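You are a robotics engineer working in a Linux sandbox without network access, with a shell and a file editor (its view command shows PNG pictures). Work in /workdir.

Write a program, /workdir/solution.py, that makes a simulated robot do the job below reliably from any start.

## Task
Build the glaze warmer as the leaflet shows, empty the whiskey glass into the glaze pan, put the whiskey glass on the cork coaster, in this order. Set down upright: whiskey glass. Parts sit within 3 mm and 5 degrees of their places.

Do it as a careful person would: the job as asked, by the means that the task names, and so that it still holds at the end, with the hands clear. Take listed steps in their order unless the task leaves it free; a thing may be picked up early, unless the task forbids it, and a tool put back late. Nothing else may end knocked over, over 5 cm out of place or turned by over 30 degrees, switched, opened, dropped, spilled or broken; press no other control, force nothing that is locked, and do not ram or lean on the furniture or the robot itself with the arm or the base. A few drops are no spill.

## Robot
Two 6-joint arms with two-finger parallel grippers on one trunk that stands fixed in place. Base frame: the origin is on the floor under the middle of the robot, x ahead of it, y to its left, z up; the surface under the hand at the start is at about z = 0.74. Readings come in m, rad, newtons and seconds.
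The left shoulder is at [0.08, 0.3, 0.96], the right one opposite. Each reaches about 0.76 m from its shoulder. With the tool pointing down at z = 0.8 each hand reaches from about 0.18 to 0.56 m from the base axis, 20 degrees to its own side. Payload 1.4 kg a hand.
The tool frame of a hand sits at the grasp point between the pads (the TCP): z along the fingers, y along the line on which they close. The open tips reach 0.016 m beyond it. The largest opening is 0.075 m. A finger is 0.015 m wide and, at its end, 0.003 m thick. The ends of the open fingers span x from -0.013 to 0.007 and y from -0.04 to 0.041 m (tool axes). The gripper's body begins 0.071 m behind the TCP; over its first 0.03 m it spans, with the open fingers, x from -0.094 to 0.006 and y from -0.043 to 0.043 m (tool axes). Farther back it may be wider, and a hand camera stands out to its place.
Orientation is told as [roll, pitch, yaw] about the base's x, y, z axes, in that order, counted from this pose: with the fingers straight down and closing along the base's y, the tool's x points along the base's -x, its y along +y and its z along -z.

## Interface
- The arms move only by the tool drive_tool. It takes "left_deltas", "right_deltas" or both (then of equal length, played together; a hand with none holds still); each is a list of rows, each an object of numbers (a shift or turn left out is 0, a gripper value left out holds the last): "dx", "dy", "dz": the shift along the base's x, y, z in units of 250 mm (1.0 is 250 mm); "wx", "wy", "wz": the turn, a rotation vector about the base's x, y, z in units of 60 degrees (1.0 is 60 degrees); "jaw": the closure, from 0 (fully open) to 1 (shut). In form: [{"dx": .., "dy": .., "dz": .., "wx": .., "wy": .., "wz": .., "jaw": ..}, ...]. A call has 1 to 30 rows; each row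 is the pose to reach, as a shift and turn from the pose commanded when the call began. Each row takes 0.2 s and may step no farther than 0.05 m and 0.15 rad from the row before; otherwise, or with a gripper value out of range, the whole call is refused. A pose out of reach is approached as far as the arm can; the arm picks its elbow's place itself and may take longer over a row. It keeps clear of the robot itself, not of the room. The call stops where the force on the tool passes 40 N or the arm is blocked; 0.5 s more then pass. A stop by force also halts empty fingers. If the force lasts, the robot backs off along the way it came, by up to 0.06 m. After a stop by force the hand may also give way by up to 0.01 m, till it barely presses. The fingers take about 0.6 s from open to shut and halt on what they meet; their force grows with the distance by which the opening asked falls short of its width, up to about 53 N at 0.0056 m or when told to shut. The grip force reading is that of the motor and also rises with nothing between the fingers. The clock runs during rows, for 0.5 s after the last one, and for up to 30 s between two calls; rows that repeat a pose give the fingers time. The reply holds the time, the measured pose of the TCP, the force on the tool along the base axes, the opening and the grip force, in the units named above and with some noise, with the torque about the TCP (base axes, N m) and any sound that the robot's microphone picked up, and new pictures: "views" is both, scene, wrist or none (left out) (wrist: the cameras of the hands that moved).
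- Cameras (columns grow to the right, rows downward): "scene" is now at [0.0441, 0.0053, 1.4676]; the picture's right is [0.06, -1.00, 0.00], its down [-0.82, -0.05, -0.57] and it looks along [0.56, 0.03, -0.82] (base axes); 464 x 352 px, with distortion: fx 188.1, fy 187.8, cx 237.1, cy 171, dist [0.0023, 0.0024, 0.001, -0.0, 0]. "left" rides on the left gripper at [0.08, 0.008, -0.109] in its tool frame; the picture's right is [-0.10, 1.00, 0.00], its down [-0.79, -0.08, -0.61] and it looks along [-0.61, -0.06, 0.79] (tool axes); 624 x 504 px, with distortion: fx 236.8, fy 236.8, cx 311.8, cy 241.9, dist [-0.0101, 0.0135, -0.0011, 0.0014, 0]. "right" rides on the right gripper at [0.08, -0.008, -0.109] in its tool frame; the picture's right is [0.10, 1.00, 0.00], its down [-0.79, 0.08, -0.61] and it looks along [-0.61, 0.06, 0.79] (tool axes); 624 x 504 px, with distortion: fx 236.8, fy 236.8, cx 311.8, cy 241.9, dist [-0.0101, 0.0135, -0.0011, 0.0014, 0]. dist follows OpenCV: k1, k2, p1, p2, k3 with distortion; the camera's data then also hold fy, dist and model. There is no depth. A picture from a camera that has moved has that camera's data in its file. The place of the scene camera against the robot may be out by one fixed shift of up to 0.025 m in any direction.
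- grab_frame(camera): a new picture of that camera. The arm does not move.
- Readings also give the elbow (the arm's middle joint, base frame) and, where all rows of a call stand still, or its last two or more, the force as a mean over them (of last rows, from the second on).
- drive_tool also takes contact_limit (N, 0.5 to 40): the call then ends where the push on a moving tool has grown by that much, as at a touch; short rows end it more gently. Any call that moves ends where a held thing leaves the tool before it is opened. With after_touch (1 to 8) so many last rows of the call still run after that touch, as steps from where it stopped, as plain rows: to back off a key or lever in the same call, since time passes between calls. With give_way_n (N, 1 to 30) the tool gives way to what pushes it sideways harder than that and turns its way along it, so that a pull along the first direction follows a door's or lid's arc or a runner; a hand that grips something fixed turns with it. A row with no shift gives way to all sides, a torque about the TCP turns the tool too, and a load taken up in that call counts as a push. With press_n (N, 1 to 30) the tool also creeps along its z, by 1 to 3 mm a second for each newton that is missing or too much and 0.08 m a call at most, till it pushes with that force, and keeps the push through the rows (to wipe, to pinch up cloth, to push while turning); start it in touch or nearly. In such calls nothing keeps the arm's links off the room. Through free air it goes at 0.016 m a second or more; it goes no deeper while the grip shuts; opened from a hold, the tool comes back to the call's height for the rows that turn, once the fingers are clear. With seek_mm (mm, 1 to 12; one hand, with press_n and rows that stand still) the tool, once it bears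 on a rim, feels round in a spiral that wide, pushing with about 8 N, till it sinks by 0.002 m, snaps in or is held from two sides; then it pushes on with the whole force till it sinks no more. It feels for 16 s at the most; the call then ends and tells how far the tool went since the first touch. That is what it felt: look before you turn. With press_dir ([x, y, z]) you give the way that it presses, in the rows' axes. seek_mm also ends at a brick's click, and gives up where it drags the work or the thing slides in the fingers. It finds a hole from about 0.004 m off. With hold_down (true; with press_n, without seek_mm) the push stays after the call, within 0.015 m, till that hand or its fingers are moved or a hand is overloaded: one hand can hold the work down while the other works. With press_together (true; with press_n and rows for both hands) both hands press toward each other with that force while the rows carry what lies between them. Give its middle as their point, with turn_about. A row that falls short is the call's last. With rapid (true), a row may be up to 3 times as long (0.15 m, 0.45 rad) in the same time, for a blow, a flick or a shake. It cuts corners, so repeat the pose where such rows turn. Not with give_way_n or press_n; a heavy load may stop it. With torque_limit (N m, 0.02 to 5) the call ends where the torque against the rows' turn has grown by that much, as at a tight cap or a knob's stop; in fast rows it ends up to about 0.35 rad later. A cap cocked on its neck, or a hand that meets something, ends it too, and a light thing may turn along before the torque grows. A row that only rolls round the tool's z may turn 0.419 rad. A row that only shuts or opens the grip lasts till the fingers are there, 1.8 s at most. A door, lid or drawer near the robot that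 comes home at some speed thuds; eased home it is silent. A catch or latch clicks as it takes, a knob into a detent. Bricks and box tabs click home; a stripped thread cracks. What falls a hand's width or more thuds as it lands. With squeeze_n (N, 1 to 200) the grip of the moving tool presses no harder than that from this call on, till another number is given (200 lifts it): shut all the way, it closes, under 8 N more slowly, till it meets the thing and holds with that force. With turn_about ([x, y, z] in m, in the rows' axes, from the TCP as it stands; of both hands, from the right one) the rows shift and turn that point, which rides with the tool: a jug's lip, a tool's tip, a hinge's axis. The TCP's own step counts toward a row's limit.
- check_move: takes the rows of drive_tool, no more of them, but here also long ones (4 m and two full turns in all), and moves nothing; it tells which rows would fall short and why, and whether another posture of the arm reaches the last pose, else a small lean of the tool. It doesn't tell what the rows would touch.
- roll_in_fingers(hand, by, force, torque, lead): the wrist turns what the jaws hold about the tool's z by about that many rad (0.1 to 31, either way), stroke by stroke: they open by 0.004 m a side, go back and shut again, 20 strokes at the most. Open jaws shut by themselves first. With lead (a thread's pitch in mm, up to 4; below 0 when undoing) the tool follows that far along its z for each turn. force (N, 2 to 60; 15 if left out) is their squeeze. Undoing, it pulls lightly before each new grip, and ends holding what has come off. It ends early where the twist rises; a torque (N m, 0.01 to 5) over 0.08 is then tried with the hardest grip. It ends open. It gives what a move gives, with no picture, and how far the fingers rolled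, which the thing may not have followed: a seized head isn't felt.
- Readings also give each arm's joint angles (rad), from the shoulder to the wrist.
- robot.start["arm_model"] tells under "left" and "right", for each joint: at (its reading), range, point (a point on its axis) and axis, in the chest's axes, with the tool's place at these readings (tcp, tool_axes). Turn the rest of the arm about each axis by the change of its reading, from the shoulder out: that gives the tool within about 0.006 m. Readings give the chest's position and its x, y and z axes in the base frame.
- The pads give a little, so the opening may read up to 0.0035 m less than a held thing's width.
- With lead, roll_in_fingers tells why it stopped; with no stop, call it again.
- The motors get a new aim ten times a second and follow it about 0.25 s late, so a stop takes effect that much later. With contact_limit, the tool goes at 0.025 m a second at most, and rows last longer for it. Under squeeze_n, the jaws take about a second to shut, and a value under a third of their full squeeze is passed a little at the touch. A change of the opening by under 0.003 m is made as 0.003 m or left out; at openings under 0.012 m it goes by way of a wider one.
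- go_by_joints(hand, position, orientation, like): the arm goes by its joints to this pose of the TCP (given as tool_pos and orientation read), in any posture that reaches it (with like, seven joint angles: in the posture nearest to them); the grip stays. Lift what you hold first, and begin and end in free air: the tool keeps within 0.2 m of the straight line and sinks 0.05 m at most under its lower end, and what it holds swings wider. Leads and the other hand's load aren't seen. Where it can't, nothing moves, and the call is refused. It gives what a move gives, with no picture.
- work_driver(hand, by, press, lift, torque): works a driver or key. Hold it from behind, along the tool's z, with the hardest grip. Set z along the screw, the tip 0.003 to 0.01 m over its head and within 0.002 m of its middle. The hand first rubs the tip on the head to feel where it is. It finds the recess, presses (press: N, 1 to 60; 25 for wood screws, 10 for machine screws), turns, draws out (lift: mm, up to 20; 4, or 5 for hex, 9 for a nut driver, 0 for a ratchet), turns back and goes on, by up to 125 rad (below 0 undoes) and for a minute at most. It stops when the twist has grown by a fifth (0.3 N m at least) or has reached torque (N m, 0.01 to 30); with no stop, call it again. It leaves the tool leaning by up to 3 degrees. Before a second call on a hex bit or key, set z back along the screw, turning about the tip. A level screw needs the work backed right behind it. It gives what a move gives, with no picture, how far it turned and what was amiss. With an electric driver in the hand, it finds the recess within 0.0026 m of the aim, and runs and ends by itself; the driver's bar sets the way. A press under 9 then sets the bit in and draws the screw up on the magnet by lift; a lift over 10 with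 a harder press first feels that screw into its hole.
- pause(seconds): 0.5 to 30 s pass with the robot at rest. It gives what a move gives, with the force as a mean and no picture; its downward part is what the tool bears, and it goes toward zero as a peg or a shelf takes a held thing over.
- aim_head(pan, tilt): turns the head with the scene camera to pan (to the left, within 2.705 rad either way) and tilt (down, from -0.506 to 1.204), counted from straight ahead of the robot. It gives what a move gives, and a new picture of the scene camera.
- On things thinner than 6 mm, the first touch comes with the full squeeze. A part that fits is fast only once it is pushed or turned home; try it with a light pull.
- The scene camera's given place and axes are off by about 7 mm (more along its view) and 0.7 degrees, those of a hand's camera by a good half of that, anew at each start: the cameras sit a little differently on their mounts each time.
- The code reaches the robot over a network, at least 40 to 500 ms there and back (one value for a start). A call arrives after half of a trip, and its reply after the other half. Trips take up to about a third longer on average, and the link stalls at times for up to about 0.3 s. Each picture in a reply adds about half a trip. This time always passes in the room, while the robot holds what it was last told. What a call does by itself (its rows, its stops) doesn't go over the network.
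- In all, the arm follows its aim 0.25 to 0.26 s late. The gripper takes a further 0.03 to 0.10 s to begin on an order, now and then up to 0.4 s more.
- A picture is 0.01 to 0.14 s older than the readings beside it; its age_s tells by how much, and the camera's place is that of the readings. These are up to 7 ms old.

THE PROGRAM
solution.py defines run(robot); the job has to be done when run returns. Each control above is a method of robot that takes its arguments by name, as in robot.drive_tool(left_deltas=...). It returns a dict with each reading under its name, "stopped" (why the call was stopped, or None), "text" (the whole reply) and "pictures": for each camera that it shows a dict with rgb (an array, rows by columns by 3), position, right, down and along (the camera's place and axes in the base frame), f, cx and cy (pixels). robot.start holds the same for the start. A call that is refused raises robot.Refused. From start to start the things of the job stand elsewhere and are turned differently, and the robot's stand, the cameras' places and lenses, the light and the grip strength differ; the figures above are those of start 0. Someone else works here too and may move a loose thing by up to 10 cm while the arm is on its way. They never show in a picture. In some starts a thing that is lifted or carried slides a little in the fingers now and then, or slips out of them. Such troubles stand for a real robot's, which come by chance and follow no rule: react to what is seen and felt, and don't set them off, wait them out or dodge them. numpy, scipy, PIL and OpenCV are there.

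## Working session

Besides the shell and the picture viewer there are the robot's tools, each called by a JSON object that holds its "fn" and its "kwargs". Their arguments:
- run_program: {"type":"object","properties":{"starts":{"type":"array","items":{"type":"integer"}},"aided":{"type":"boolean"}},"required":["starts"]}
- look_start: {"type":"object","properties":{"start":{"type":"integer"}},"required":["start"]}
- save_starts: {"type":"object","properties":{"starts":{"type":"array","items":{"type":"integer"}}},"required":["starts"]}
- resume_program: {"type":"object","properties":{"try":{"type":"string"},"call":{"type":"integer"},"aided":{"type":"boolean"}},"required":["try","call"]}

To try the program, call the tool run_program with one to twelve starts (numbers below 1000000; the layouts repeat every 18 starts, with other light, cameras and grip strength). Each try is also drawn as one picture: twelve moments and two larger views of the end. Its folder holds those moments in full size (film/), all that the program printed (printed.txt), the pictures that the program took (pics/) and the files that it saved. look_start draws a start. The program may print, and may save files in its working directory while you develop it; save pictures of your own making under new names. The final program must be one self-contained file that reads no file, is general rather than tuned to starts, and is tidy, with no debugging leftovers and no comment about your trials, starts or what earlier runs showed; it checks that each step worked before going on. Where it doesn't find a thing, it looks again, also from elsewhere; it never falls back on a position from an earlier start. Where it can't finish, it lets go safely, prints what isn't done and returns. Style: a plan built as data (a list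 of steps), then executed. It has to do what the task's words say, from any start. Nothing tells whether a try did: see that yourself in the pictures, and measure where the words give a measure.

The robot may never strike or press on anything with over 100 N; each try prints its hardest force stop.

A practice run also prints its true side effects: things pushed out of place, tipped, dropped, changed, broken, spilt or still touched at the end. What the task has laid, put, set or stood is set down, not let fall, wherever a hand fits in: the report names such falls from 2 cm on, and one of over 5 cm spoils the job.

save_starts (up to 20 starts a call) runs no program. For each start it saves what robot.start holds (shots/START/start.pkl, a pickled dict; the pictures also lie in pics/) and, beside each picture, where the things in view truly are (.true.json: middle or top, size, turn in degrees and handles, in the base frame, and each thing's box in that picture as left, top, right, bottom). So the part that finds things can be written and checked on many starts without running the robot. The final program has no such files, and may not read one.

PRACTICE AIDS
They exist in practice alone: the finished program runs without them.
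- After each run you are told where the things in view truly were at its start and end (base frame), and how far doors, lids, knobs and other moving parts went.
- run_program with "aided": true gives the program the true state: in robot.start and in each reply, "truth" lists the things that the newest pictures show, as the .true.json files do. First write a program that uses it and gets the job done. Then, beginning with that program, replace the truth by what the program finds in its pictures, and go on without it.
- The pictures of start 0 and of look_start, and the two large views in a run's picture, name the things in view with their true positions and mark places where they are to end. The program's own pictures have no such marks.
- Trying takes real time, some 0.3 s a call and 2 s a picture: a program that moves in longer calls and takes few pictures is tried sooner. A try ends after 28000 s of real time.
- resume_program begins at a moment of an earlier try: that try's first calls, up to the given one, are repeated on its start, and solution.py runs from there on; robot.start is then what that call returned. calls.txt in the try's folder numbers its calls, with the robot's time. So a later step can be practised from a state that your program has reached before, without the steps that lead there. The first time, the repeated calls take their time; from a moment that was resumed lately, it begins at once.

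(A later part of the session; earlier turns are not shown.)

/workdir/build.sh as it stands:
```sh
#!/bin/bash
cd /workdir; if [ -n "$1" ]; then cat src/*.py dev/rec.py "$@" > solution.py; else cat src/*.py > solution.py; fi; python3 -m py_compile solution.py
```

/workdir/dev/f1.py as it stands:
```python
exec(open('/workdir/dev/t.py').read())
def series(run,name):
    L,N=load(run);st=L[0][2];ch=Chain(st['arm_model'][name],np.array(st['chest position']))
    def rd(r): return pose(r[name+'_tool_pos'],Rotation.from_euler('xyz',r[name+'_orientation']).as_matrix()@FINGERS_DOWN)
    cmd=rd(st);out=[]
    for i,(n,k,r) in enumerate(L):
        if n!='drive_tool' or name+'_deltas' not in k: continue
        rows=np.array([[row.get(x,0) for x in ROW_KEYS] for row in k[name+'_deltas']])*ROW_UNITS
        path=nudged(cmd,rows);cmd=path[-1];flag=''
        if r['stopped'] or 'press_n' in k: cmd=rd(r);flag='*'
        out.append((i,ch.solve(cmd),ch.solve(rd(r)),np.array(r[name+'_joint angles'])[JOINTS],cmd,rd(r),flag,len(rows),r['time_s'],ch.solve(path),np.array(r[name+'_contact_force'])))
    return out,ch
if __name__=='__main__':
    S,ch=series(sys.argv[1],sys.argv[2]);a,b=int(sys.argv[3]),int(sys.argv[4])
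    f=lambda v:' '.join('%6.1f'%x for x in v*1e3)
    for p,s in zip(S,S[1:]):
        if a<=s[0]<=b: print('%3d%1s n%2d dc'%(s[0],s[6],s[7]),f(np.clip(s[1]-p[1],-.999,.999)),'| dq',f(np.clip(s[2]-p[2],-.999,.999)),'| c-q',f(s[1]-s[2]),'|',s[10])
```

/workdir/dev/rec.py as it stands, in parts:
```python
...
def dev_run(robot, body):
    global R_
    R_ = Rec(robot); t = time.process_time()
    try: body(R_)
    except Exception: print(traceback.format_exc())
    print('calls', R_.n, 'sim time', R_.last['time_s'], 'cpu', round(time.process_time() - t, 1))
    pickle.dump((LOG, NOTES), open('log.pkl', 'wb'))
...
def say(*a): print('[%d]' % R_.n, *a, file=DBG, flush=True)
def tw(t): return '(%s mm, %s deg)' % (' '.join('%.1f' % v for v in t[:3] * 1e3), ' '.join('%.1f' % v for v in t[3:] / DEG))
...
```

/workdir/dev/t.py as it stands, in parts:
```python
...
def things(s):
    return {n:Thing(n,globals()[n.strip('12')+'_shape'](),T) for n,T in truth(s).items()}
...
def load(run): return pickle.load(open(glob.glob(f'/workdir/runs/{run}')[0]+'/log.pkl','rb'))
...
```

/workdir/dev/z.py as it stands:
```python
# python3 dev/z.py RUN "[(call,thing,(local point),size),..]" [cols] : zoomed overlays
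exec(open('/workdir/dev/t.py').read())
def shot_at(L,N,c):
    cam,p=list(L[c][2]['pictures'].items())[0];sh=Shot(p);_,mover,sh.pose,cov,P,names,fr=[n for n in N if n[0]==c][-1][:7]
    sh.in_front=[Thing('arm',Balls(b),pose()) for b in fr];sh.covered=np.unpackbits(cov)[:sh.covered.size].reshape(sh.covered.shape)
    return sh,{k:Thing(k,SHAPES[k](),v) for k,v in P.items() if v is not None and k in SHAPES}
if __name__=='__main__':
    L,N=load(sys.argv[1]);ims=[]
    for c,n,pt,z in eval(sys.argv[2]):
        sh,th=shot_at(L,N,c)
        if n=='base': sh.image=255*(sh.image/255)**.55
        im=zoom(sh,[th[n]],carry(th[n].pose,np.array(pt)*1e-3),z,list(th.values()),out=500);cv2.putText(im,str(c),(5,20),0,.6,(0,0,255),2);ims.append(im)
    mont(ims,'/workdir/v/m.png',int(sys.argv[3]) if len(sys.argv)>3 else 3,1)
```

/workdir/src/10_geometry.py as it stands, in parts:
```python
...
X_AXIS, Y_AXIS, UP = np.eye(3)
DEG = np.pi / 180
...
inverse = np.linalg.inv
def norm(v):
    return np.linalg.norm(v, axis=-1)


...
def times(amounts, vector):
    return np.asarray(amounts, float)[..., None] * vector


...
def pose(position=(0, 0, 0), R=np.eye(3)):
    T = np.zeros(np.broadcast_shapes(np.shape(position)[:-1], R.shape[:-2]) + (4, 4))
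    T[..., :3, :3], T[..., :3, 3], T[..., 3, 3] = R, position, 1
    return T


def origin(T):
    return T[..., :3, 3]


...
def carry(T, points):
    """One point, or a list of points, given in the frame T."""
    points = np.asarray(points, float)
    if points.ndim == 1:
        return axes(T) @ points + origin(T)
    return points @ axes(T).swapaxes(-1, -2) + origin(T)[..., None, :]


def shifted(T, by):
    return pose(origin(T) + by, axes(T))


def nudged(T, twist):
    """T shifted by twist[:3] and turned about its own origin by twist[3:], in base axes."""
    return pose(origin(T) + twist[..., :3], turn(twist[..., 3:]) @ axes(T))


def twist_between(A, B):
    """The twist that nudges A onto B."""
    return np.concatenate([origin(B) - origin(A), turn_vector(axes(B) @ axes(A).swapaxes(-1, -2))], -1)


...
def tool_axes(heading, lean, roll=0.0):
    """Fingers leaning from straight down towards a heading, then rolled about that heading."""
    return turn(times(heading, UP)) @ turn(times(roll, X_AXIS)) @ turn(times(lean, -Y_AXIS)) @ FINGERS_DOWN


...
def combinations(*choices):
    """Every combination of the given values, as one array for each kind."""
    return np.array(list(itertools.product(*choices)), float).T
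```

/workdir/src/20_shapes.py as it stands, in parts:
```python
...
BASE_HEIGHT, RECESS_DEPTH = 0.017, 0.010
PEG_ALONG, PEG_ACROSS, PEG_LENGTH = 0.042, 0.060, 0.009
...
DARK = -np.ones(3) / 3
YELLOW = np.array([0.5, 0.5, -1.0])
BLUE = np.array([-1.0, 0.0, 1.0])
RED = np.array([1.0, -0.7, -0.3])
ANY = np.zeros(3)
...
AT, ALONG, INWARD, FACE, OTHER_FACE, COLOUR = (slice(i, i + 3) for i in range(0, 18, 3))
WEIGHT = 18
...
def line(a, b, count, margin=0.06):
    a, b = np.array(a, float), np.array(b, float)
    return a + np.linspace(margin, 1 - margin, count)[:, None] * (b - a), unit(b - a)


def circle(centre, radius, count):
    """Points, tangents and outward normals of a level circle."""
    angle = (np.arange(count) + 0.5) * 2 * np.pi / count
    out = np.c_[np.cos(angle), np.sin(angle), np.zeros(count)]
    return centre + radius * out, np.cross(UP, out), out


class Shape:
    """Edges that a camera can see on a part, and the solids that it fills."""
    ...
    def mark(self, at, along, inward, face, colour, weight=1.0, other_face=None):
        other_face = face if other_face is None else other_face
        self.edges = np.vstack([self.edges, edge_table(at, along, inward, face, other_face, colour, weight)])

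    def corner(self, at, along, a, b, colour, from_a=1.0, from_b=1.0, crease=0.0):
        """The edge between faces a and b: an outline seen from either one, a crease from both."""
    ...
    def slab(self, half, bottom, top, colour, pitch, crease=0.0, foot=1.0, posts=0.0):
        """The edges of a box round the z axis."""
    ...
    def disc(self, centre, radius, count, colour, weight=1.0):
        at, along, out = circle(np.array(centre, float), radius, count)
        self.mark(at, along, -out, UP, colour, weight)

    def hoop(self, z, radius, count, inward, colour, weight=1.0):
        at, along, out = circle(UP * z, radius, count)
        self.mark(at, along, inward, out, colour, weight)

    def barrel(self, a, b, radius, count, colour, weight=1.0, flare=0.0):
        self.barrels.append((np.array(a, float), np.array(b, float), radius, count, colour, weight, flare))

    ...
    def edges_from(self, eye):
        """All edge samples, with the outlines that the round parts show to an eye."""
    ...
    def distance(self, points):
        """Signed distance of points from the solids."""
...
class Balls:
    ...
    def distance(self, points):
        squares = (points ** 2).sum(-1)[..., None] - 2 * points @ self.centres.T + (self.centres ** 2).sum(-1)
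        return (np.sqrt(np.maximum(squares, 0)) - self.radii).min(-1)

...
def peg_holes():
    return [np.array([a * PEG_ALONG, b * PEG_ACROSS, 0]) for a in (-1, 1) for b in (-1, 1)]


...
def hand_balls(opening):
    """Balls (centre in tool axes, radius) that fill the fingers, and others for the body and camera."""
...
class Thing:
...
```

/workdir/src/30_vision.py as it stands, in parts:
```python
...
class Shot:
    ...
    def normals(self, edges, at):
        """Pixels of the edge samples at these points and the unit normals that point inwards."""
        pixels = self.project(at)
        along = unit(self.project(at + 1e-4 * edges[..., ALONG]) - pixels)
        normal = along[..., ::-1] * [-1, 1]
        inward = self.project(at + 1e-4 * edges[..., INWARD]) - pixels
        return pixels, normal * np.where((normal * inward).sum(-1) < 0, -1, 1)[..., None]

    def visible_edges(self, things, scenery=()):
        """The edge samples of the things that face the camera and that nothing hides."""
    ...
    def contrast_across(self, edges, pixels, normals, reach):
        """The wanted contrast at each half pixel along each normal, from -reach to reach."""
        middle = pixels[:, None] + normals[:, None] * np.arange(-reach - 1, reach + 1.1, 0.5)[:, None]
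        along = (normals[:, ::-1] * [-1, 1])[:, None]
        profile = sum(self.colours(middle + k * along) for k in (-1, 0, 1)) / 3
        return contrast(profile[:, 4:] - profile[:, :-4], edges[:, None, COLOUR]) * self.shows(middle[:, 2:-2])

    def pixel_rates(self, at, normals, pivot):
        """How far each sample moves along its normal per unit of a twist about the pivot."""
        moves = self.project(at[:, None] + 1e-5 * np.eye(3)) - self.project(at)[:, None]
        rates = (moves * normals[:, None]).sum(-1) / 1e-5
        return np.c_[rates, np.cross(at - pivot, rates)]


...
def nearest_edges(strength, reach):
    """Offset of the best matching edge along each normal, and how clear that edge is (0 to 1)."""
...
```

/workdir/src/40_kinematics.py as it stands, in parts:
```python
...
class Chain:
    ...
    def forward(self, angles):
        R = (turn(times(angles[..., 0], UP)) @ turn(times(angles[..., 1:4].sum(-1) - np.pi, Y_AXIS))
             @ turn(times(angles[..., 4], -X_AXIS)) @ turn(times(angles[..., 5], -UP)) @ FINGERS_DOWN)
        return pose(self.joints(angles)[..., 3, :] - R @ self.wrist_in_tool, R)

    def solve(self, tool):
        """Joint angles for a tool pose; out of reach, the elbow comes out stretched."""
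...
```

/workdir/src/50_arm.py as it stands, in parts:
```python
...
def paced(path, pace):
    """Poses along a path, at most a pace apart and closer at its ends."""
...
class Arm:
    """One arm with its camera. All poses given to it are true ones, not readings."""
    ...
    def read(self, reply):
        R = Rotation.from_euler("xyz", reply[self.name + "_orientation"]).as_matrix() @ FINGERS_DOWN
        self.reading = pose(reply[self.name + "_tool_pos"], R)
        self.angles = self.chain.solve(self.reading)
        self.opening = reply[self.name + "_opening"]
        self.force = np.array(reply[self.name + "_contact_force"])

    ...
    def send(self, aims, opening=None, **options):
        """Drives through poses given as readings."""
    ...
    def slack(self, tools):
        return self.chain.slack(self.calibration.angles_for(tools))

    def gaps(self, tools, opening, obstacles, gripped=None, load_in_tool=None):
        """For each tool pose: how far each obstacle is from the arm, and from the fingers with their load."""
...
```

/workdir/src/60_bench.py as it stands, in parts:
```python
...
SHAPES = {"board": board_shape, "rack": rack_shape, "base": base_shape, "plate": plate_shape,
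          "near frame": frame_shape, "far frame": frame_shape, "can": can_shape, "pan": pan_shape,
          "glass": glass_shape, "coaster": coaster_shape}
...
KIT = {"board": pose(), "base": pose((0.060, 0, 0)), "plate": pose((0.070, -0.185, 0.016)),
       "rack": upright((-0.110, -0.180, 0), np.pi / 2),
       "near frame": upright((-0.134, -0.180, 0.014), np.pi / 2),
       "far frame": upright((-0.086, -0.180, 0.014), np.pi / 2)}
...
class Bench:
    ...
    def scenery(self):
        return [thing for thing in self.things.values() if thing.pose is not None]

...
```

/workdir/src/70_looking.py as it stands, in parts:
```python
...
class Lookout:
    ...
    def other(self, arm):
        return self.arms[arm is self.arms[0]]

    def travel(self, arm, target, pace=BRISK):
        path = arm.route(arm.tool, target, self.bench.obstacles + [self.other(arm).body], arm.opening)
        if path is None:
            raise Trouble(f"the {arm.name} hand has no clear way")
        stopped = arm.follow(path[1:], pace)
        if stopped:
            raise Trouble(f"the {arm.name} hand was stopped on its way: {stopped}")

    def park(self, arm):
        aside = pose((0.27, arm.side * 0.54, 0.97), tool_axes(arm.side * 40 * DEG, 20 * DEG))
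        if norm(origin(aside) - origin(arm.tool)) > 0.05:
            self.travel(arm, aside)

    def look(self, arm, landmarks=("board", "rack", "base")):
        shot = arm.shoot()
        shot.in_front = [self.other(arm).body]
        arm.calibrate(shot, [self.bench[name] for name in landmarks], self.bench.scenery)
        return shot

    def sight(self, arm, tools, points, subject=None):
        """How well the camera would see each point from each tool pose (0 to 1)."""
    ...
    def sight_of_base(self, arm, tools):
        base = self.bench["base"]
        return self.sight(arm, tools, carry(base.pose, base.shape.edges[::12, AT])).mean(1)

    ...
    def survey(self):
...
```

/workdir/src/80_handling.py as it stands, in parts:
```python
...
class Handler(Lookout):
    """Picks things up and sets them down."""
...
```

View /workdir/v/m.png

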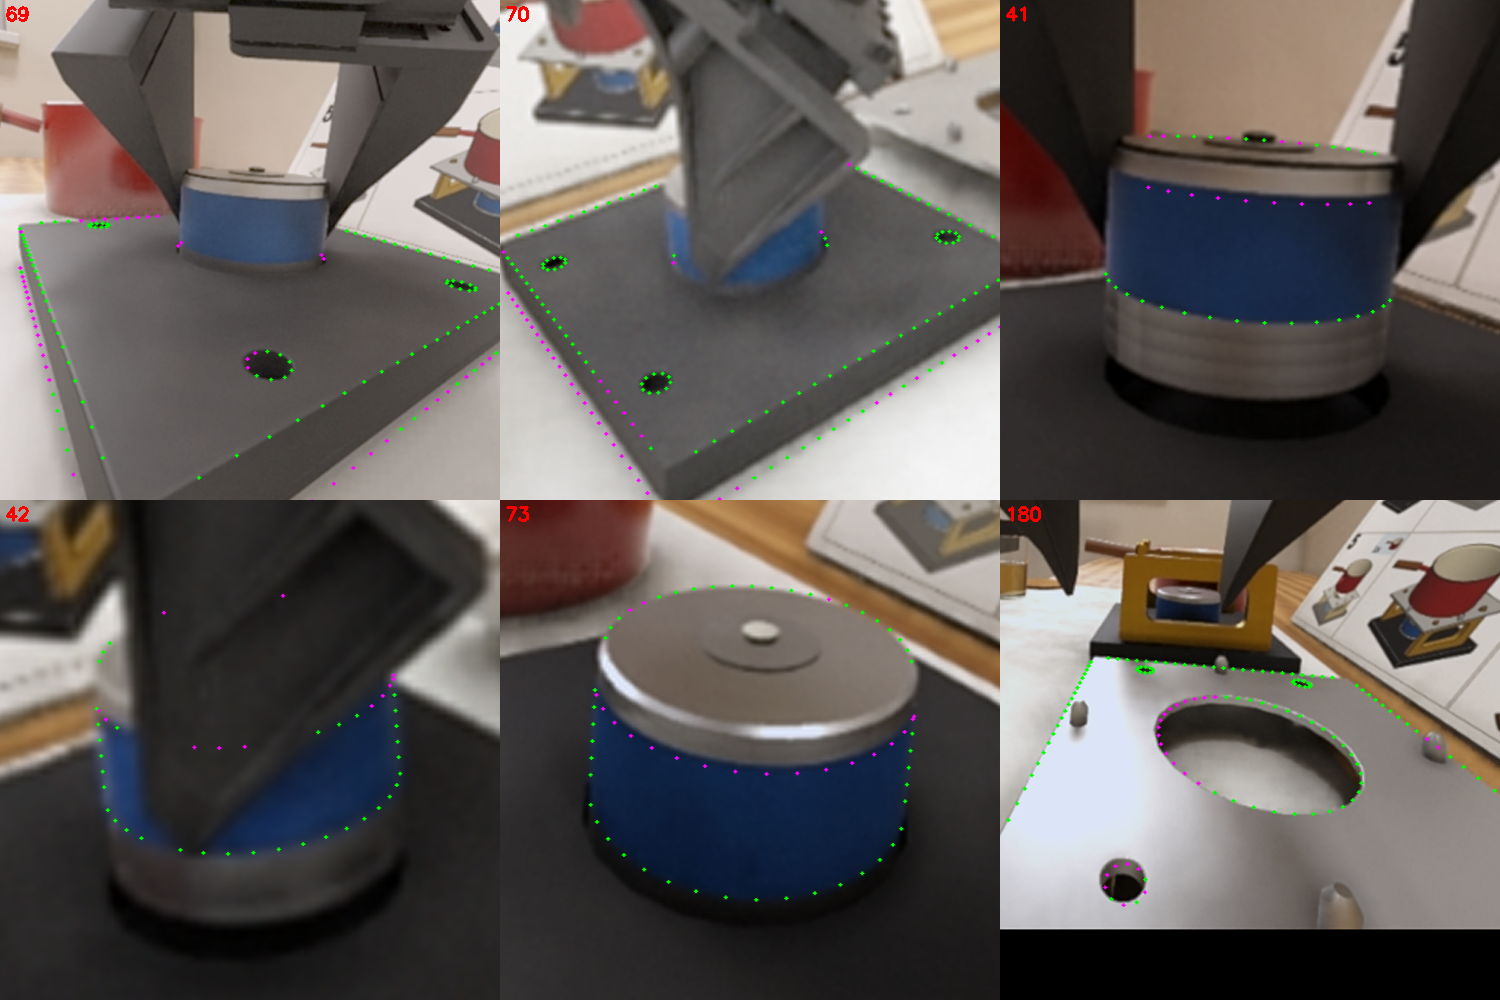

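```bash
cd /workdir && export OMP_NUM_THREADS=1 OPENBLAS_NUM_THREADS=1 && cat > dev/q1.py <<'EOF'
exec(open('/workdir/dev/f1.py').read().split("if __name__")[0])
L,N=load('011_start4');pan=things(4)['pan']
for i in range(84,93):
    n,k,r=L[i];print(i,r['time_s'],[x for x in k],len(k.get('left_deltas',k.get('right_deltas'))),r['left_tool_pos'],r['left_contact_force'],r['right_tool_pos'],r['right_contact_force'],[o['centre'] for o in r['truth'] if 'pan' in o['name']])
for name in ('left','right'):
  S,ch=series('011_start4',name)
  for s in S:
    if 84<=s[0]<=90:
        T=ch.forward(s[9]);b=np.vstack(hand_balls(.075));print(name,s[0],np.round((pan.distance(carry(T,b[:,:3]))-b[:,3]).min(1)*1e3))
EOF
python3 dev/q1.py
```

```text
84 211.3 ['right_deltas'] 8 [0.2747, 0.538, 0.9676] [0.5, 0.5, 0.0] [0.3509, -0.2637, 0.8481] [-0.8, 0.7, -3.0] [[0.468, 0.1, 0.794]]
85 212.2 ['right_deltas', 'views'] 1 [0.2747, 0.538, 0.9676] [0.0, 0.0, -0.1] [0.3519, -0.263, 0.8487] [0.4, 0.5, -2.8] [[0.468, 0.1, 0.794]]
86 218.1 ['right_deltas'] 24 [0.2748, 0.5381, 0.9677] [-0.1, 0.4, -0.4] [0.4795, -0.0785, 0.9042] [-1.8, -0.8, -2.7] [[0.468, 0.1, 0.794]]
87 220.4 ['right_deltas'] 8 [0.2749, 0.5381, 0.9677] [-0.5, 0.2, 0.6] [0.4964, -0.0258, 0.8466] [0.9, -0.4, -2.2] [[0.468, 0.1, 0.794]]
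88 224.6 ['right_deltas'] 18 [0.2749, 0.5381, 0.9678] [-0.6, 0.8, 0.0] [0.4948, -0.0262, 0.837] [0.4, 0.1, -2.6] [[0.468, 0.1, 0.794]]
89 228.9 ['right_deltas'] 18 [0.2749, 0.5382, 0.9679] [-0.4, -0.9, -0.2] [0.5018, -0.022, 0.8486] [0.2, 0.0, -3.5] [[0.468, 0.1, 0.794]]
90 233.5 ['left_deltas'] 19 [0.4499, 0.127, 0.9045] [-2.5, -0.3, -0.4] [0.5019, -0.022, 0.8489] [0.5, -0.1, -3.1] [[0.485, 0.056, 0.794]]
91 234.4 ['right_deltas', 'views'] 1 [0.4499, 0.1272, 0.9047] [0.3, 1.4, -1.3] [0.5019, -0.0219, 0.8489] [-0.2, 0.3, -3.0] [[0.485, 0.056, 0.794]]
92 235.4 ['left_deltas', 'views'] 1 [0.4499, 0.1272, 0.9047] [0.8, -0.5, -0.5] [0.502, -0.0219, 0.8489] [0.1, -0.4, -3.2] [[0.485, 0.056, 0.794]]
left 90 [407. 393. 371. 348. 324. 300. 275. 250. 225. 200. 175. 151. 129. 110.  94.  77.  61.  52.  50.]
right 84 [295. 296. 298. 299. 301. 302. 303. 304.]
right 85 [304.]
right 86 [306. 309. 314. 316. 310. 303. 297. 290. 284. 271. 258. 245. 232. 219. 207. 194. 182. 170. 158. 146. 135. 124. 113. 103.]
right 87 [94. 85. 79. 74. 57. 38. 27. 22.]
right 88 [19. 19. 25. 24. 20. 20. 23. 22. 20. 20. 22. 22. 20. 20. 21. 21. 21. 21.]
right 89 [18. 18. 25. 25. 20. 21. 27. 28. 24. 24. 27. 27. 25. 25. 26. 26. 26. 26.]
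```

```bash
cd /workdir && export OMP_NUM_THREADS=1 OPENBLAS_NUM_THREADS=1
cat > dev/x5.py <<'EOF'

def body(robot):
    j = Handler(robot); j.survey(); b = j.bench
    for arm, names in zip(j.arms[::-1], (('base', 'pan', 'glass', 'can', 'coaster'), ('base', 'plate', 'far frame', 'can', 'glass'))):
        j.park(j.other(arm))
        for n in names:
            heading, lean, slant, distance = combinations(np.arange(-120, 121, 15) * DEG, np.array([0, 15, 30, 45]) * DEG, np.array([0, 12, 25]) * DEG, (0.16, 0.19, 0.22))
            R = tool_axes(heading, lean); los = np.einsum("nij,nj->ni", R, np.c_[-np.sin(slant), 0 * slant, np.cos(slant)])
            tools = pose(b[n].position + UP * .02 - times(distance, los) - R @ origin(arm.lens.pose), R)
            tools = tools[arm.slack(tools) > 0.12]; tools = tools[arm.gaps(tools, arm.opening, b.obstacles).min((1, 2)) > 0.025]
            if not len(tools): continue
            merit = j.sight(arm, tools, carry(b[n].pose, b[n].shape.edges[::6, AT]), b[n]).mean(1) + .3 * j.sight_of_base(arm, tools)
            eyes = origin(tools @ arm.lens.pose)
            for k in range(5 if n in ('base', 'plate') else 3):
                i = merit.argmax(); merit -= np.exp(-(norm(eyes - eyes[i]) / 0.1) ** 2)
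                try: j.travel(arm, tools[i])
                except Trouble: continue
                j.look(arm)
def run(robot): dev_run(robot, body)
EOF
./build.sh dev/x5.py
```

```text
(no output)
```

{"fn": "run_program", "kwargs": {"starts": [5,13], "aided": true}}

```text
start 5: the program ran to its end; ended at 254 s after 93 calls; force stops 0; side effects: none; picture: runs/012_start5/film.png
truly, at the start (base frame, m): fuel can middle [0.427, 0.018, 0.772], turned 92.0 degrees; side frame middle [0.358, -0.215, 0.797], turned 0.0 degrees; side frame middle [0.406, -0.215, 0.797], turned 0.0 degrees; top plate middle [0.562, -0.22, 0.774], turned -90.0 degrees; glaze pan middle [0.518, 0.15, 0.794], turned -180.0 degrees; whiskey glass middle [0.338, 0.044, 0.792], turned 82.0 degrees; cork coaster middle [0.37, 0.197, 0.755], turned -90.0 degrees; white prep board middle [0.492, -0.035, 0.754], turned -90.0 degrees; warmer base middle [0.552, -0.035, 0.76], turned -90.0 degrees
truly, at the end (base frame, m): fuel can middle [0.427, 0.018, 0.772], turned 92.0 degrees; side frame middle [0.358, -0.215, 0.797], turned 0.0 degrees; side frame middle [0.406, -0.215, 0.797], turned 0.0 degrees; top plate middle [0.562, -0.22, 0.774], turned -90.0 degrees; glaze pan middle [0.518, 0.15, 0.794], turned -180.0 degrees; whiskey glass middle [0.338, 0.044, 0.792], turned 82.0 degrees; cork coaster middle [0.37, 0.197, 0.755], turned -90.0 degrees; white prep board middle [0.492, -0.035, 0.754], turned -90.0 degrees; warmer base middle [0.552, -0.035, 0.76], turned -90.0 degrees
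calls 93 sim time 253.9 cpu 29.1

start 13: the program ran to its end; ended at 250 s after 92 calls; force stops 0; side effects: none; picture: runs/012_start13/film.png
truly, at the start (base frame, m): fuel can middle [0.275, -0.139, 0.772], turned -134.0 degrees; side frame middle [0.308, -0.265, 0.797], turned 0.0 degrees; side frame middle [0.356, -0.265, 0.797], turned 0.0 degrees; top plate middle [0.512, -0.27, 0.774], turned -90.0 degrees; glaze pan middle [0.468, 0.1, 0.794], turned -180.0 degrees; whiskey glass middle [0.281, 0.046, 0.792], turned -109.0 degrees; cork coaster middle [0.32, 0.147, 0.755], turned -90.0 degrees; white prep board middle [0.442, -0.085, 0.754], turned -90.0 degrees; warmer base middle [0.502, -0.085, 0.76], turned -90.0 degrees; glaze warmer leaflet middle [0.738, -0.087, 0.873], turned -91.0 degrees
truly, at the end (base frame, m): fuel can middle [0.275, -0.139, 0.772], turned -134.0 degrees; side frame middle [0.308, -0.265, 0.797], turned 0.0 degrees; side frame middle [0.356, -0.265, 0.797], turned 0.0 degrees; top plate middle [0.512, -0.27, 0.774], turned -90.0 degrees; glaze pan middle [0.468, 0.1, 0.794], turned -180.0 degrees; whiskey glass middle [0.281, 0.046, 0.792], turned -109.0 degrees; cork coaster middle [0.32, 0.147, 0.755], turned -90.0 degrees; white prep board middle [0.442, -0.085, 0.754], turned -90.0 degrees; warmer base middle [0.502, -0.085, 0.76], turned -90.0 degrees
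calls 92 sim time 249.9 cpu 30.3
```

```bash
cd /workdir && export OMP_NUM_THREADS=1 OPENBLAS_NUM_THREADS=1 && cat > dev/shapes_p.py <<'EOF'
# parameterised shapes (mm) for the bundle adjustment
PAR = dict(
 board=dict(hx=170, hy=280, low=-12),
 rack=dict(hx=65, hy=40, top=14, px=42, py=24, r=4.4),
 base=dict(half=72.6, foot=4, r=4.3, rec=28.8, lowhalf=72.6),
 can=dict(lo=15, hi=35.5, r=28.1, top=40.2, rt=26.9, bot=0.5),
 frame=dict(hx=54, hy=4, top=62, wx=36, wlo=15, whi=47, tip=71, rtip=2.6, rp=3.8),
 plate=dict(half=73, t=4, R=35, r=4.4),
 pan=dict(rim=60.5, top=78, rlo=58.8, zlo=2, rb=57.7, flare=3.5, rh=8.8, h0=68.1, h1=76.7),
 glass=dict(ro=26.9, ri=24.6, top=80, rb=24.5, flare=1.2),
 coaster=dict(r=42, z=5.3))
def make(kind, p):
    p = types.SimpleNamespace(**{k: v * 1e-3 for k, v in p.items()}); s = Shape()
    if kind == 'board':
        s.slab((p.hx, p.hy), p.low, 0, -YELLOW, 0.012, foot=0.3)
    if kind == 'rack':
        s.slab((p.hx, p.hy), 0, p.top, YELLOW, 0.008, foot=0.0)
    if kind == 'base':
        s.slab((p.half, p.half), p.foot, BASE_HEIGHT, DARK, 0.006, crease=0.4, foot=1.0)
        for hole in peg_holes(): s.disc(hole + UP * BASE_HEIGHT, p.r, 10, DARK)
        at, along, out = circle(UP * BASE_HEIGHT, p.rec, 36); s.mark(at, along, -out, UP, DARK, 1.0, -out)
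    if kind == 'can':
        s.hoop(p.lo, p.r, 40, UP, BLUE); s.hoop(p.hi, p.r, 40, -UP, BLUE); s.barrel(UP * p.lo, UP * p.hi, p.r, 6, BLUE)
        at, along, out = circle(UP * p.top, p.rt, 40); s.mark(at, along, -out, UP, ANY, 0.7, -out)
        s.hoop(p.bot, 0.0275, 40, UP, ANY, 0.5)
    if kind == 'frame':
        for face in (Y_AXIS, -Y_AXIS):
            for wall, a, b, count in ((UP, (-0.028, 0, p.wlo), (0.028, 0, p.wlo), 10), (-UP, (-0.028, 0, p.whi), (0.028, 0, p.whi), 10),
                                      (X_AXIS, (-p.wx, 0, 0.023), (-p.wx, 0, 0.039), 4), (-X_AXIS, (p.wx, 0, 0.023), (p.wx, 0, 0.039), 4),
                                      (UP, (-0.037, 0, p.top), (0.037, 0, p.top), 14), (-UP, (-0.037, 0, 0), (0.037, 0, 0), 14),
                                      (X_AXIS, (p.hx, 0, 0.002), (p.hx, 0, 0.060), 12), (-X_AXIS, (-p.hx, 0, 0.002), (-p.hx, 0, 0.060), 12)):
                at, along = line(a, b, count); s.corner(at + face * p.hy, along, face, wall, YELLOW, crease=0.4)
        for x in (-PEG_ALONG, PEG_ALONG):
            at, along, out = circle(np.array((x, 0, p.tip)), p.rtip, 10); s.mark(at, along, -out, UP, ANY, 0.5, -out)
            s.barrel((x, 0, -0.007), (x, 0, -0.001), p.rp, 3, YELLOW, 0.5); s.barrel((x, 0, 0.064), (x, 0, 0.069), p.rp, 3, YELLOW, 0.5)
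    if kind == 'plate':
        s.slab((p.half, p.half), 0, p.t, ANY, 0.006, crease=0.5)
        s.disc(UP * p.t, p.R, 40, ANY)
        at, along, out = circle(UP * 0, p.R, 40); s.mark(at, along, -out, -out, ANY, 1.0)
        for hole in peg_holes(): s.disc(hole + UP * p.t, p.r, 10, ANY)
    if kind == 'pan':
        s.disc(UP * p.top, p.rim, 72, -RED); s.hoop(p.zlo, p.rlo, 60, UP, RED); s.barrel(UP * 0.008, UP * 0.072, p.rb, 8, RED, 0.3, flare=p.flare)
        s.barrel((.084, 0, p.h0), (.152, 0, p.h1), p.rh, 14, ANY); s.shading = 1
    if kind == 'glass':
        s.disc(UP * p.top, p.ro, 40, DARK); s.disc(UP * p.top, p.ri, 40, -DARK); s.barrel(UP * 0.008, UP * 0.060, p.rb, 10, ANY, 0.5, flare=p.flare)
    if kind == 'coaster':
        at, along, out = circle(UP * p.z, p.r, 56); s.mark(at, along, -out, UP, ANY)
    s.solids = SHAPES['near frame' if kind == 'frame' else kind]().solids
    return s
EOF
cat > dev/bundle.py <<'EOF'
exec(open('/workdir/dev/z.py').read().split("if __name__")[0]); exec(open('/workdir/dev/shapes_p.py').read())
import scipy.sparse as sp, scipy.sparse.linalg as spl
_ef=Shape.edges_from
Shape.edges_from=lambda s,eye:(lambda e:np.c_[e,np.arange(len(e))])(_ef(s,eye))
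kind=lambda n:n.split()[-1]
shots=[];poses={}
for run in sys.argv[1:]:
    L,N=load(run)
    for c in sorted({n[0] for n in N}):
        if run.startswith('011') and c>226: continue
        sh,th=shot_at(L,N,c);sh.ids={};sh.run=run;sh.call=c;sh.pose0=sh.pose
        for n,t in th.items():
            e=sh.visible_edges([t],list(th.values()))
            if len(e)<12: continue
            px,nr=sh.normals(e,e[:,AT]);o,cl=nearest_edges(sh.contrast_across(e,px,nr,2),2)
            if np.average(cl*(abs(o)<1.5),weights=e[:,WEIGHT])>.42: key=(run,n,t.pose.round(5).tobytes());poses.setdefault(key,t.pose);sh.ids[n]=key
        sh.scenery=th;shots.append(sh)
keys=list(poses);poses0=dict(poses);pars=[(k,n) for k in PAR for n in PAR[k]];par0={(k,n):PAR[k][n] for k,n in pars}
nS,nK=len(shots),len(keys);print(nS,nK,len(pars))
for it in range(6):
    reach=(3,3,2,2,2,2)[it];SH={k:make(k,PAR[k]) for k in PAR};DS={(k,n):make(k,{**PAR[k],n:PAR[k][n]+.01}) for k,n in pars}
    I,J,V,res,W,tag=[],[],[],[],[],[];row=0
    for si,sh in enumerate(shots):
        for n,key in sh.ids.items():
            t=Thing(n,SH[kind(n)],poses[key]);e=sh.visible_edges([t],[o for m,o in sh.scenery.items() if m!=n])
            if not len(e): continue
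            px,nr=sh.normals(e,e[:,AT]);o,cl=nearest_edges(sh.contrast_across(e,px,nr,reach),reach)
            rc=-sh.pixel_rates(e[:,AT],nr,sh.eye);rt=sh.pixel_rates(e[:,AT],nr,origin(t.pose));cols=[np.arange(6)+6*si,np.arange(6)+6*(nS+keys.index(key))];vals=[rc,rt]
            eye=carry(inverse(t.pose),sh.eye);idx=e[:,19].astype(int)
            for pi,(k,pn) in enumerate(pars):
                if k==kind(n):
                    d=(carry(t.pose,DS[k,pn].edges_from(eye)[idx,AT])-e[:,AT])/.01;vals.append((d*rt[:,:3]).sum(1)[:,None]);cols.append([6*(nS+nK)+pi])
            vals=np.hstack(vals);cols=np.concatenate(cols);I.append(np.repeat(np.arange(len(e))+row,len(cols)));J.append(np.tile(cols,len(e)));V.append(vals.ravel());row+=len(e)
            res.append(o);W.append(cl*e[:,WEIGHT]);tag+=[kind(n)]*len(e)
    A=sp.csr_matrix((np.concatenate(V),(np.concatenate(I),np.concatenate(J))),shape=(row,6*(nS+nK)+len(pars)));res=np.concatenate(res);W=np.concatenate(W);tag=np.array(tag)
    def ksd(key):
        if key[1]=='board': return [1e-6]*6
        if key[1]=='base': return [5e-4,5e-4,1e-6,1e-6,1e-6,2e-3]
        if key[1]=='rack': return [1e-3,1e-3,1e-6,1e-6,1e-6,2e-3]
        if key[0].startswith('012'): return [2e-3,2e-3,1e-6 if key[1] in('can','pan','glass','coaster') else 1e-3,1e-3,1e-3,.02]
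        return [2e-3]*3+[.02]*3
    sd=np.r_[np.tile([2e-3]*3+[.005]*3,nS),np.concatenate([ksd(k) for k in keys]),np.full(len(pars),1.5)]
    x0=np.r_[np.concatenate([twist_between(s.pose0,s.pose) for s in shots]),np.concatenate([twist_between(poses0[k],poses[k]) for k in keys]),[PAR[k][n]-par0[k,n] for k,n in pars]]
    x=np.zeros(len(sd))
    for k in range(4):
        w=W/(1+((res-A@x)*4/reach)**2)**2;H=(A.T@sp.diags(w)@A+sp.diags(1/sd**2)).tocsc();x=spl.spsolve(H,A.T@(w*res)-x0/sd**2)
    for si,sh in enumerate(shots): sh.pose=nudged(sh.pose,x[6*si:6*si+6])
    for ki,k in enumerate(keys): poses[k]=nudged(poses[k],x[6*(nS+ki):6*(nS+ki)+6])
    for pi,(k,n) in enumerate(pars): PAR[k][n]+=x[6*(nS+nK)+pi]
    r=res-A@x;print(it,{k:round(float(np.average(np.exp(-(r[tag==k]/.7)**4),weights=W[tag==k]+1e-9)),2) for k in PAR})
for k in PAR: print(k,{n:round(float(v),2) for n,v in PAR[k].items()})
for k in keys:
    if k[0].startswith('012') and k[1] in KIT: print(k[0],k[1],np.round(twist_between(poses0[k],poses[k])*1e3,1))
print('camera change sd',np.round(np.std([twist_between(s.pose0,s.pose) for s in shots],0)*1e3,1),'mean',np.round(np.mean([twist_between(s.pose0,s.pose) for s in shots],0)*1e3,1))
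pickle.dump((PAR,{(s.run,s.call):(s.pose,{n:poses[k] for n,k in s.ids.items()}) for s in shots}),open('/workdir/v/bundle.pkl','wb'))
EOF
time python3 dev/bundle.py 012_start5 012_start13 011_start4
```

```text
195 89 49
0 {'board': 0.96, 'rack': 0.95, 'base': 0.94, 'can': 0.83, 'frame': 0.76, 'plate': 0.7, 'pan': 0.85, 'glass': 0.64, 'coaster': 0.74}
1 {'board': 0.95, 'rack': 0.95, 'base': 0.94, 'can': 0.83, 'frame': 0.77, 'plate': 0.71, 'pan': 0.85, 'glass': 0.64, 'coaster': 0.77}
2 {'board': 0.96, 'rack': 0.95, 'base': 0.94, 'can': 0.85, 'frame': 0.81, 'plate': 0.75, 'pan': 0.85, 'glass': 0.71, 'coaster': 0.8}
3 {'board': 0.96, 'rack': 0.95, 'base': 0.94, 'can': 0.85, 'frame': 0.81, 'plate': 0.75, 'pan': 0.85, 'glass': 0.72, 'coaster': 0.82}
4 {'board': 0.96, 'rack': 0.95, 'base': 0.94, 'can': 0.85, 'frame': 0.81, 'plate': 0.75, 'pan': 0.85, 'glass': 0.72, 'coaster': 0.83}
5 {'board': 0.96, 'rack': 0.95, 'base': 0.94, 'can': 0.85, 'frame': 0.81, 'plate': 0.75, 'pan': 0.85, 'glass': 0.72, 'coaster': 0.83}
board {'hx': 169.67, 'hy': 279.81, 'low': -10.75}
rack {'hx': 64.98, 'hy': 40.08, 'top': 13.51, 'px': 42.0, 'py': 24.0, 'r': 4.4}
base {'half': 72.68, 'foot': 3.53, 'r': 4.41, 'rec': 28.81, 'lowhalf': 72.6}
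can {'lo': 13.72, 'hi': 34.4, 'r': 28.14, 'top': 39.56, 'rt': 27.21, 'bot': 0.33}
frame {'hx': 53.85, 'hy': 3.99, 'top': 61.14, 'wx': 36.19, 'wlo': 14.18, 'whi': 46.45, 'tip': 70.24, 'rtip': 2.37, 'rp': 3.38}
plate {'half': 72.88, 't': 3.68, 'R': 35.58, 'r': 4.53}
pan {'rim': 60.42, 'top': 78.25, 'rlo': 58.68, 'zlo': 2.39, 'rb': 58.16, 'flare': 2.69, 'rh': 8.75, 'h0': 68.26, 'h1': 76.6}
glass {'ro': 26.87, 'ri': 24.55, 'top': 80.29, 'rb': 25.19, 'flare': 1.05}
coaster {'r': 41.85, 'z': 5.36}
012_start5 board [-0.  0.  0.  0. -0.  0.]
012_start5 base [ 0.2 -0.1 -0.   0.   0.   0. ]
012_start5 plate [ 0.1  0.   0.4 -0.7  0.6 -0.1]
012_start5 near frame [ 0.2 -0.2  1.4 -0.   0.3 -1.3]
012_start5 rack [ 0.1  0.   0.   0.  -0.  -0.2]
012_start5 far frame [ 0.2 -0.1  1.2  0.  -0.1  0.4]
012_start13 board [-0. -0. -0. -0.  0.  0.]
012_start13 base [ 0.2 -0.   0.  -0.  -0.  -0.3]
012_start13 plate [ 0.1  0.1  0.5 -1.2  0.1 -0.8]
012_start13 near frame [ 0.3  0.2  1.3 -0.  -0.  -1.5]
012_start13 far frame [ 0.2  0.1  1.2 -0.1 -0.1 -0.5]
012_start13 rack [ 0.1 -0.1  0.   0.   0.  -0.2]
camera change sd [0.5 0.6 0.5 1.8 1.9 1.2] mean [-0.2 -0.1  0.1 -0.1 -0.1  0. ]
real	0m51.262s
user	0m49.287s
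sys	0m1.831s
```

```bash
cd /workdir && export OMP_NUM_THREADS=1 OPENBLAS_NUM_THREADS=1 && cat > dev/f3.py <<'EOF'
exec(open('/workdir/dev/f1.py').read().split("if __name__")[0])
S,ch=series('011_start4','right');f=lambda v:' '.join('%5.1f'%x for x in v*1e3)
for p,s in zip(S,S[1:]):
    if s[7]==18 and (30<=s[0]<=68 or 93<=s[0]<=136): print('%3d'%s[0],'dcmd',f(twist_between(p[4],s[4])[:3]),'| read-cmd',f(twist_between(s[4],s[5])[:3]),'| q-c',f(s[2]-s[1]))
EOF
python3 dev/f3.py
```

```text
 31 dcmd   3.4   0.4 -10.0 | read-cmd  -4.7  -1.9  -4.2 | q-c   0.4   1.0   6.8  11.8   1.6   2.2
 34 dcmd   0.5  -1.0  -2.2 | read-cmd  -4.5  -2.4  -5.8 | q-c  -1.3   6.6   1.7  17.2  -0.7  -1.4
 37 dcmd  -0.5   0.6   1.9 | read-cmd  -3.9  -2.2  -6.9 | q-c   0.2  10.7  -1.3  17.0   3.7  -2.5
 40 dcmd  -0.6   0.3   0.8 | read-cmd  -5.2  -2.4  -7.4 | q-c   1.2   8.0   6.7  10.8   4.8  -1.4
 43 dcmd   1.2  -0.1 -10.4 | read-cmd  -4.6  -1.6  -4.5 | q-c   1.3   2.0   7.8   7.9   3.3   2.3
 46 dcmd   0.1  -0.1  11.0 | read-cmd  -6.0  -1.7  -6.9 | q-c   2.8   5.5   8.7  11.0   5.3   3.4
 49 dcmd   0.5  -0.4  -0.5 | read-cmd  -3.8  -2.3  -5.7 | q-c  -1.0   7.3   1.0  14.6   1.3  -0.8
 52 dcmd  -1.5  -0.3  -1.4 | read-cmd  -6.1  -2.6  -7.4 | q-c   1.2   5.7  10.6   9.3   5.3   3.0
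 55 dcmd   1.8   1.0   1.9 | read-cmd  -4.3  -2.6  -6.5 | q-c  -0.6   7.8   2.8  14.3   2.4  -2.9
 58 dcmd  -1.6  -0.2 -12.0 | read-cmd  -2.8  -1.1  -3.6 | q-c  -0.2   3.9   3.1   6.0  -0.8   0.0
 61 dcmd   0.0   0.0  11.1 | read-cmd  -5.4  -2.6  -7.8 | q-c   0.8   8.2   8.0   9.6   4.8  -0.0
 64 dcmd   0.7  -0.1   1.6 | read-cmd  -4.7  -2.5  -6.0 | q-c  -0.0   6.0   2.3  18.1   2.8  -2.2
 67 dcmd  -0.2  -0.1 -13.1 | read-cmd  -4.9  -1.5  -4.4 | q-c   1.6   1.1   8.4   8.8   2.9   2.4
 68 dcmd  -0.1   0.1  -6.6 | read-cmd  -4.6  -2.0  -4.9 | q-c   0.1   2.2  11.6   1.6   1.3   0.7
 93 dcmd   2.7   1.7  -6.6 | read-cmd  -8.2  -3.7 -13.1 | q-c   1.7  14.6  14.3  13.8  -4.5   1.3
 96 dcmd   0.2  -1.2  -3.7 | read-cmd  -8.3  -4.4 -12.9 | q-c  -0.7  13.2  15.8  14.3  -8.7  -0.1
 99 dcmd   0.4   0.5  -0.4 | read-cmd  -7.5  -5.2 -13.9 | q-c  -0.9  18.3  10.6  16.9  -3.0  -2.3
102 dcmd  -1.3   1.2   0.8 | read-cmd  -8.3  -5.3 -13.0 | q-c  -1.4  15.0  11.8  20.6  -6.8   0.4
105 dcmd   0.9   0.2 -11.9 | read-cmd  -6.9  -4.6  -8.9 | q-c   0.1   7.6  12.5  15.2  -1.5  -4.9
108 dcmd  -0.1  -0.4  10.5 | read-cmd  -8.6  -5.5 -17.2 | q-c  -0.8  22.2  15.3  13.9  -5.1  -0.0
111 dcmd   0.3   0.3   4.9 | read-cmd  -7.7  -4.5 -13.5 | q-c  -0.1  19.8   5.1  23.1  -4.7  -0.4
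114 dcmd  -0.8  -1.0  -3.9 | read-cmd  -8.6  -4.8 -15.0 | q-c   0.7  16.2  18.7  11.1  -3.1   1.0
117 dcmd   1.0   0.5   1.7 | read-cmd  -8.3  -4.4 -15.4 | q-c   1.0  19.2  14.8  12.8  -3.5   0.7
120 dcmd  -0.5  -0.2 -10.7 | read-cmd  -8.1  -5.0 -12.0 | q-c  -0.3  12.7  13.7  16.9  -3.4  -0.1
123 dcmd  -0.4   0.0  11.1 | read-cmd  -8.8  -4.4 -14.5 | q-c   0.4  19.1  10.4  20.2  -6.9   0.6
126 dcmd   1.2  -0.3  -1.0 | read-cmd  -9.0  -5.4 -15.2 | q-c  -1.1  13.7  23.3   9.5  -7.2  -0.4
129 dcmd   0.1   0.9   0.6 | read-cmd  -8.0  -4.9 -15.7 | q-c  -1.0  22.6   8.4  19.6  -5.8   2.2
132 dcmd  -1.3   0.2   0.5 | read-cmd  -8.9  -5.6 -16.1 | q-c  -1.0  18.1  18.5  13.6  -5.7   0.0
135 dcmd   0.8   0.4 -10.5 | read-cmd  -8.3  -6.1 -14.1 | q-c  -1.3  17.9  11.0  21.0  -2.1   1.7
136 dcmd  -0.0   0.0  -5.6 | read-cmd  -8.9  -6.1 -11.3 | q-c  -1.0  10.1  14.5  22.1  -3.4  -0.5
```

```bash
cd /workdir && export OMP_NUM_THREADS=1 OPENBLAS_NUM_THREADS=1 && cat > dev/x6.py <<'EOF'

def body(robot):
    arm = Arm(robot, 'right'); rng = np.random.default_rng(1)
    A = np.array([8, 16, -14, 14, 14, 12]) / 1000
    def alt(n, top, rep, low=0.0): return np.repeat(np.r_[np.linspace(top, low, n, endpoint=False) * (-1.0) ** np.arange(n), 0], rep)
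    V = {'a': np.outer(np.repeat([1, -0.8, 0.65, -0.5, 0.4, -0.3, 0.2, -0.1, 0], 2), A), 'b': np.outer(alt(23, 1.6, 1), A), 'c': np.outer(alt(11, 1.6, 1), A),
         'd': np.outer(alt(14, 1.0, 2, 0.2), A), 'e': np.outer(alt(15, 1.0, 1), A), 'f': np.outer(alt(15, 1.6, 1), np.abs(A)), 'g': np.outer(alt(15, 1.5, 1), A * [1, 1, 1, 1, 1, 1] * [.7, .7, 1, 1.5, 1.2, 1])}
    for home in (pose((0.50, -0.08, 0.93), tool_axes(49 * DEG, 45 * DEG)), pose((0.52, -0.03, 0.93), tool_axes(0, 30 * DEG))):
        arm.send(paced(np.array([arm.aim, home]), 0.03))
        for name, W in V.items():
            E = []
            for k in range(14):
                t = shifted(home, rng.normal(0, 1, 3) * [.002, .002, .005]); a, b = arm.chain.solve(arm.aim), arm.chain.solve(t)
                arm.send(arm.chain.forward(a + times(np.minimum(np.arange(1, len(W) + 1) / 3, 1), b - a) + W)); E.append(twist_between(t, arm.reading))
            say(name, len(W), tw(np.mean(E, 0)), 'sd', np.round(np.std(E, 0) * 1e3, 2))
def run(robot): dev_run(robot, body)
EOF
./build.sh dev/x6.py
```

```text
(no output)
```

{"fn": "run_program", "kwargs": {"starts": [4]}}

```text
start 4: the program ran to its end; ended at 330 s after 72 calls; force stops 0; side effects: none; picture: runs/013_start4/film.png
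truly, at the start (base frame, m): fuel can middle [0.291, -0.041, 0.772], turned 88.0 degrees; side frame middle [0.308, -0.265, 0.797], turned 0.0 degrees; side frame middle [0.356, -0.265, 0.797], turned 0.0 degrees; top plate middle [0.512, -0.27, 0.774], turned -90.0 degrees; glaze pan middle [0.468, 0.1, 0.794], turned -180.0 degrees; whiskey glass middle [0.275, 0.059, 0.792], turned -56.0 degrees; cork coaster middle [0.287, 0.166, 0.755], turned -3.0 degrees; white prep board middle [0.442, -0.085, 0.754], turned -90.0 degrees; warmer base middle [0.502, -0.085, 0.76], turned -90.0 degrees; glaze warmer leaflet middle [0.748, -0.128, 0.873], turned -91.0 degrees
truly, at the end (base frame, m): fuel can middle [0.291, -0.041, 0.772], turned 88.0 degrees; side frame middle [0.308, -0.265, 0.797], turned 0.0 degrees; side frame middle [0.356, -0.265, 0.797], turned 0.0 degrees; top plate middle [0.512, -0.27, 0.774], turned -90.0 degrees; glaze pan middle [0.468, 0.1, 0.794], turned -180.0 degrees; whiskey glass middle [0.275, 0.059, 0.792], turned -56.0 degrees; cork coaster middle [0.287, 0.166, 0.755], turned -3.0 degrees; warmer base middle [0.502, -0.085, 0.76], turned -90.0 degrees; white prep board middle [0.442, -0.085, 0.754], turned -90.0 degrees; glaze warmer leaflet middle [0.748, -0.128, 0.873], turned -91.0 degrees
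Traceback (most recent call last):
  File "solution.py", line 1360, in dev_run
    try: body(R_)
         ~~~~^^^^
  File "solution.py", line 1394, in body
    arm.send(arm.chain.forward(a + times(np.minimum(np.arange(1, len(W) + 1) / 3, 1), b - a) + W)); E.append(twist_between(t, arm.reading))
    ~~~~~~~~^^^^^^^^^^^^^^^^^^^^^^^^^^^^^^^^^^^^^^^^^^^^^^^^^^^^^^^^^^^^^^^^^^^^^^^^^^^^^^^^^^^^^^
  File "solution.py", line 888, in send
    reply = self.robot.drive_tool(**{self.name + "_deltas": rows}, **options)
  File "solution.py", line 1350, in call
    rep = f(**kw); s.n += 1
Refused: row 2 steps farther than a row can; nothing moved

calls 71 sim time 329.9 cpu 0.3
```

```bash
cd /workdir && cat runs/013_start4/dbg.txt
```

```text
[15] a 18 (-0.4 -0.2 -0.7 mm, -0.1 0.1 0.0 deg) sd [0.44 0.44 0.85 1.56 1.76 2.18]
[29] b 24 (-0.7 -0.1 -0.3 mm, -0.1 0.1 -0.0 deg) sd [0.43 0.26 0.79 1.14 1.64 1.76]
[43] c 12 (-0.9 -0.3 -0.9 mm, -0.1 0.1 -0.0 deg) sd [0.39 0.36 0.63 1.66 1.74 2.  ]
[57] d 30 (-0.5 -0.2 -0.5 mm, -0.1 0.0 0.0 deg) sd [0.26 0.48 0.98 2.1  2.11 1.9 ]
[71] e 16 (-0.8 -0.2 -0.3 mm, -0.1 0.1 0.0 deg) sd [0.28 0.44 0.61 1.82 2.06 1.27]
```

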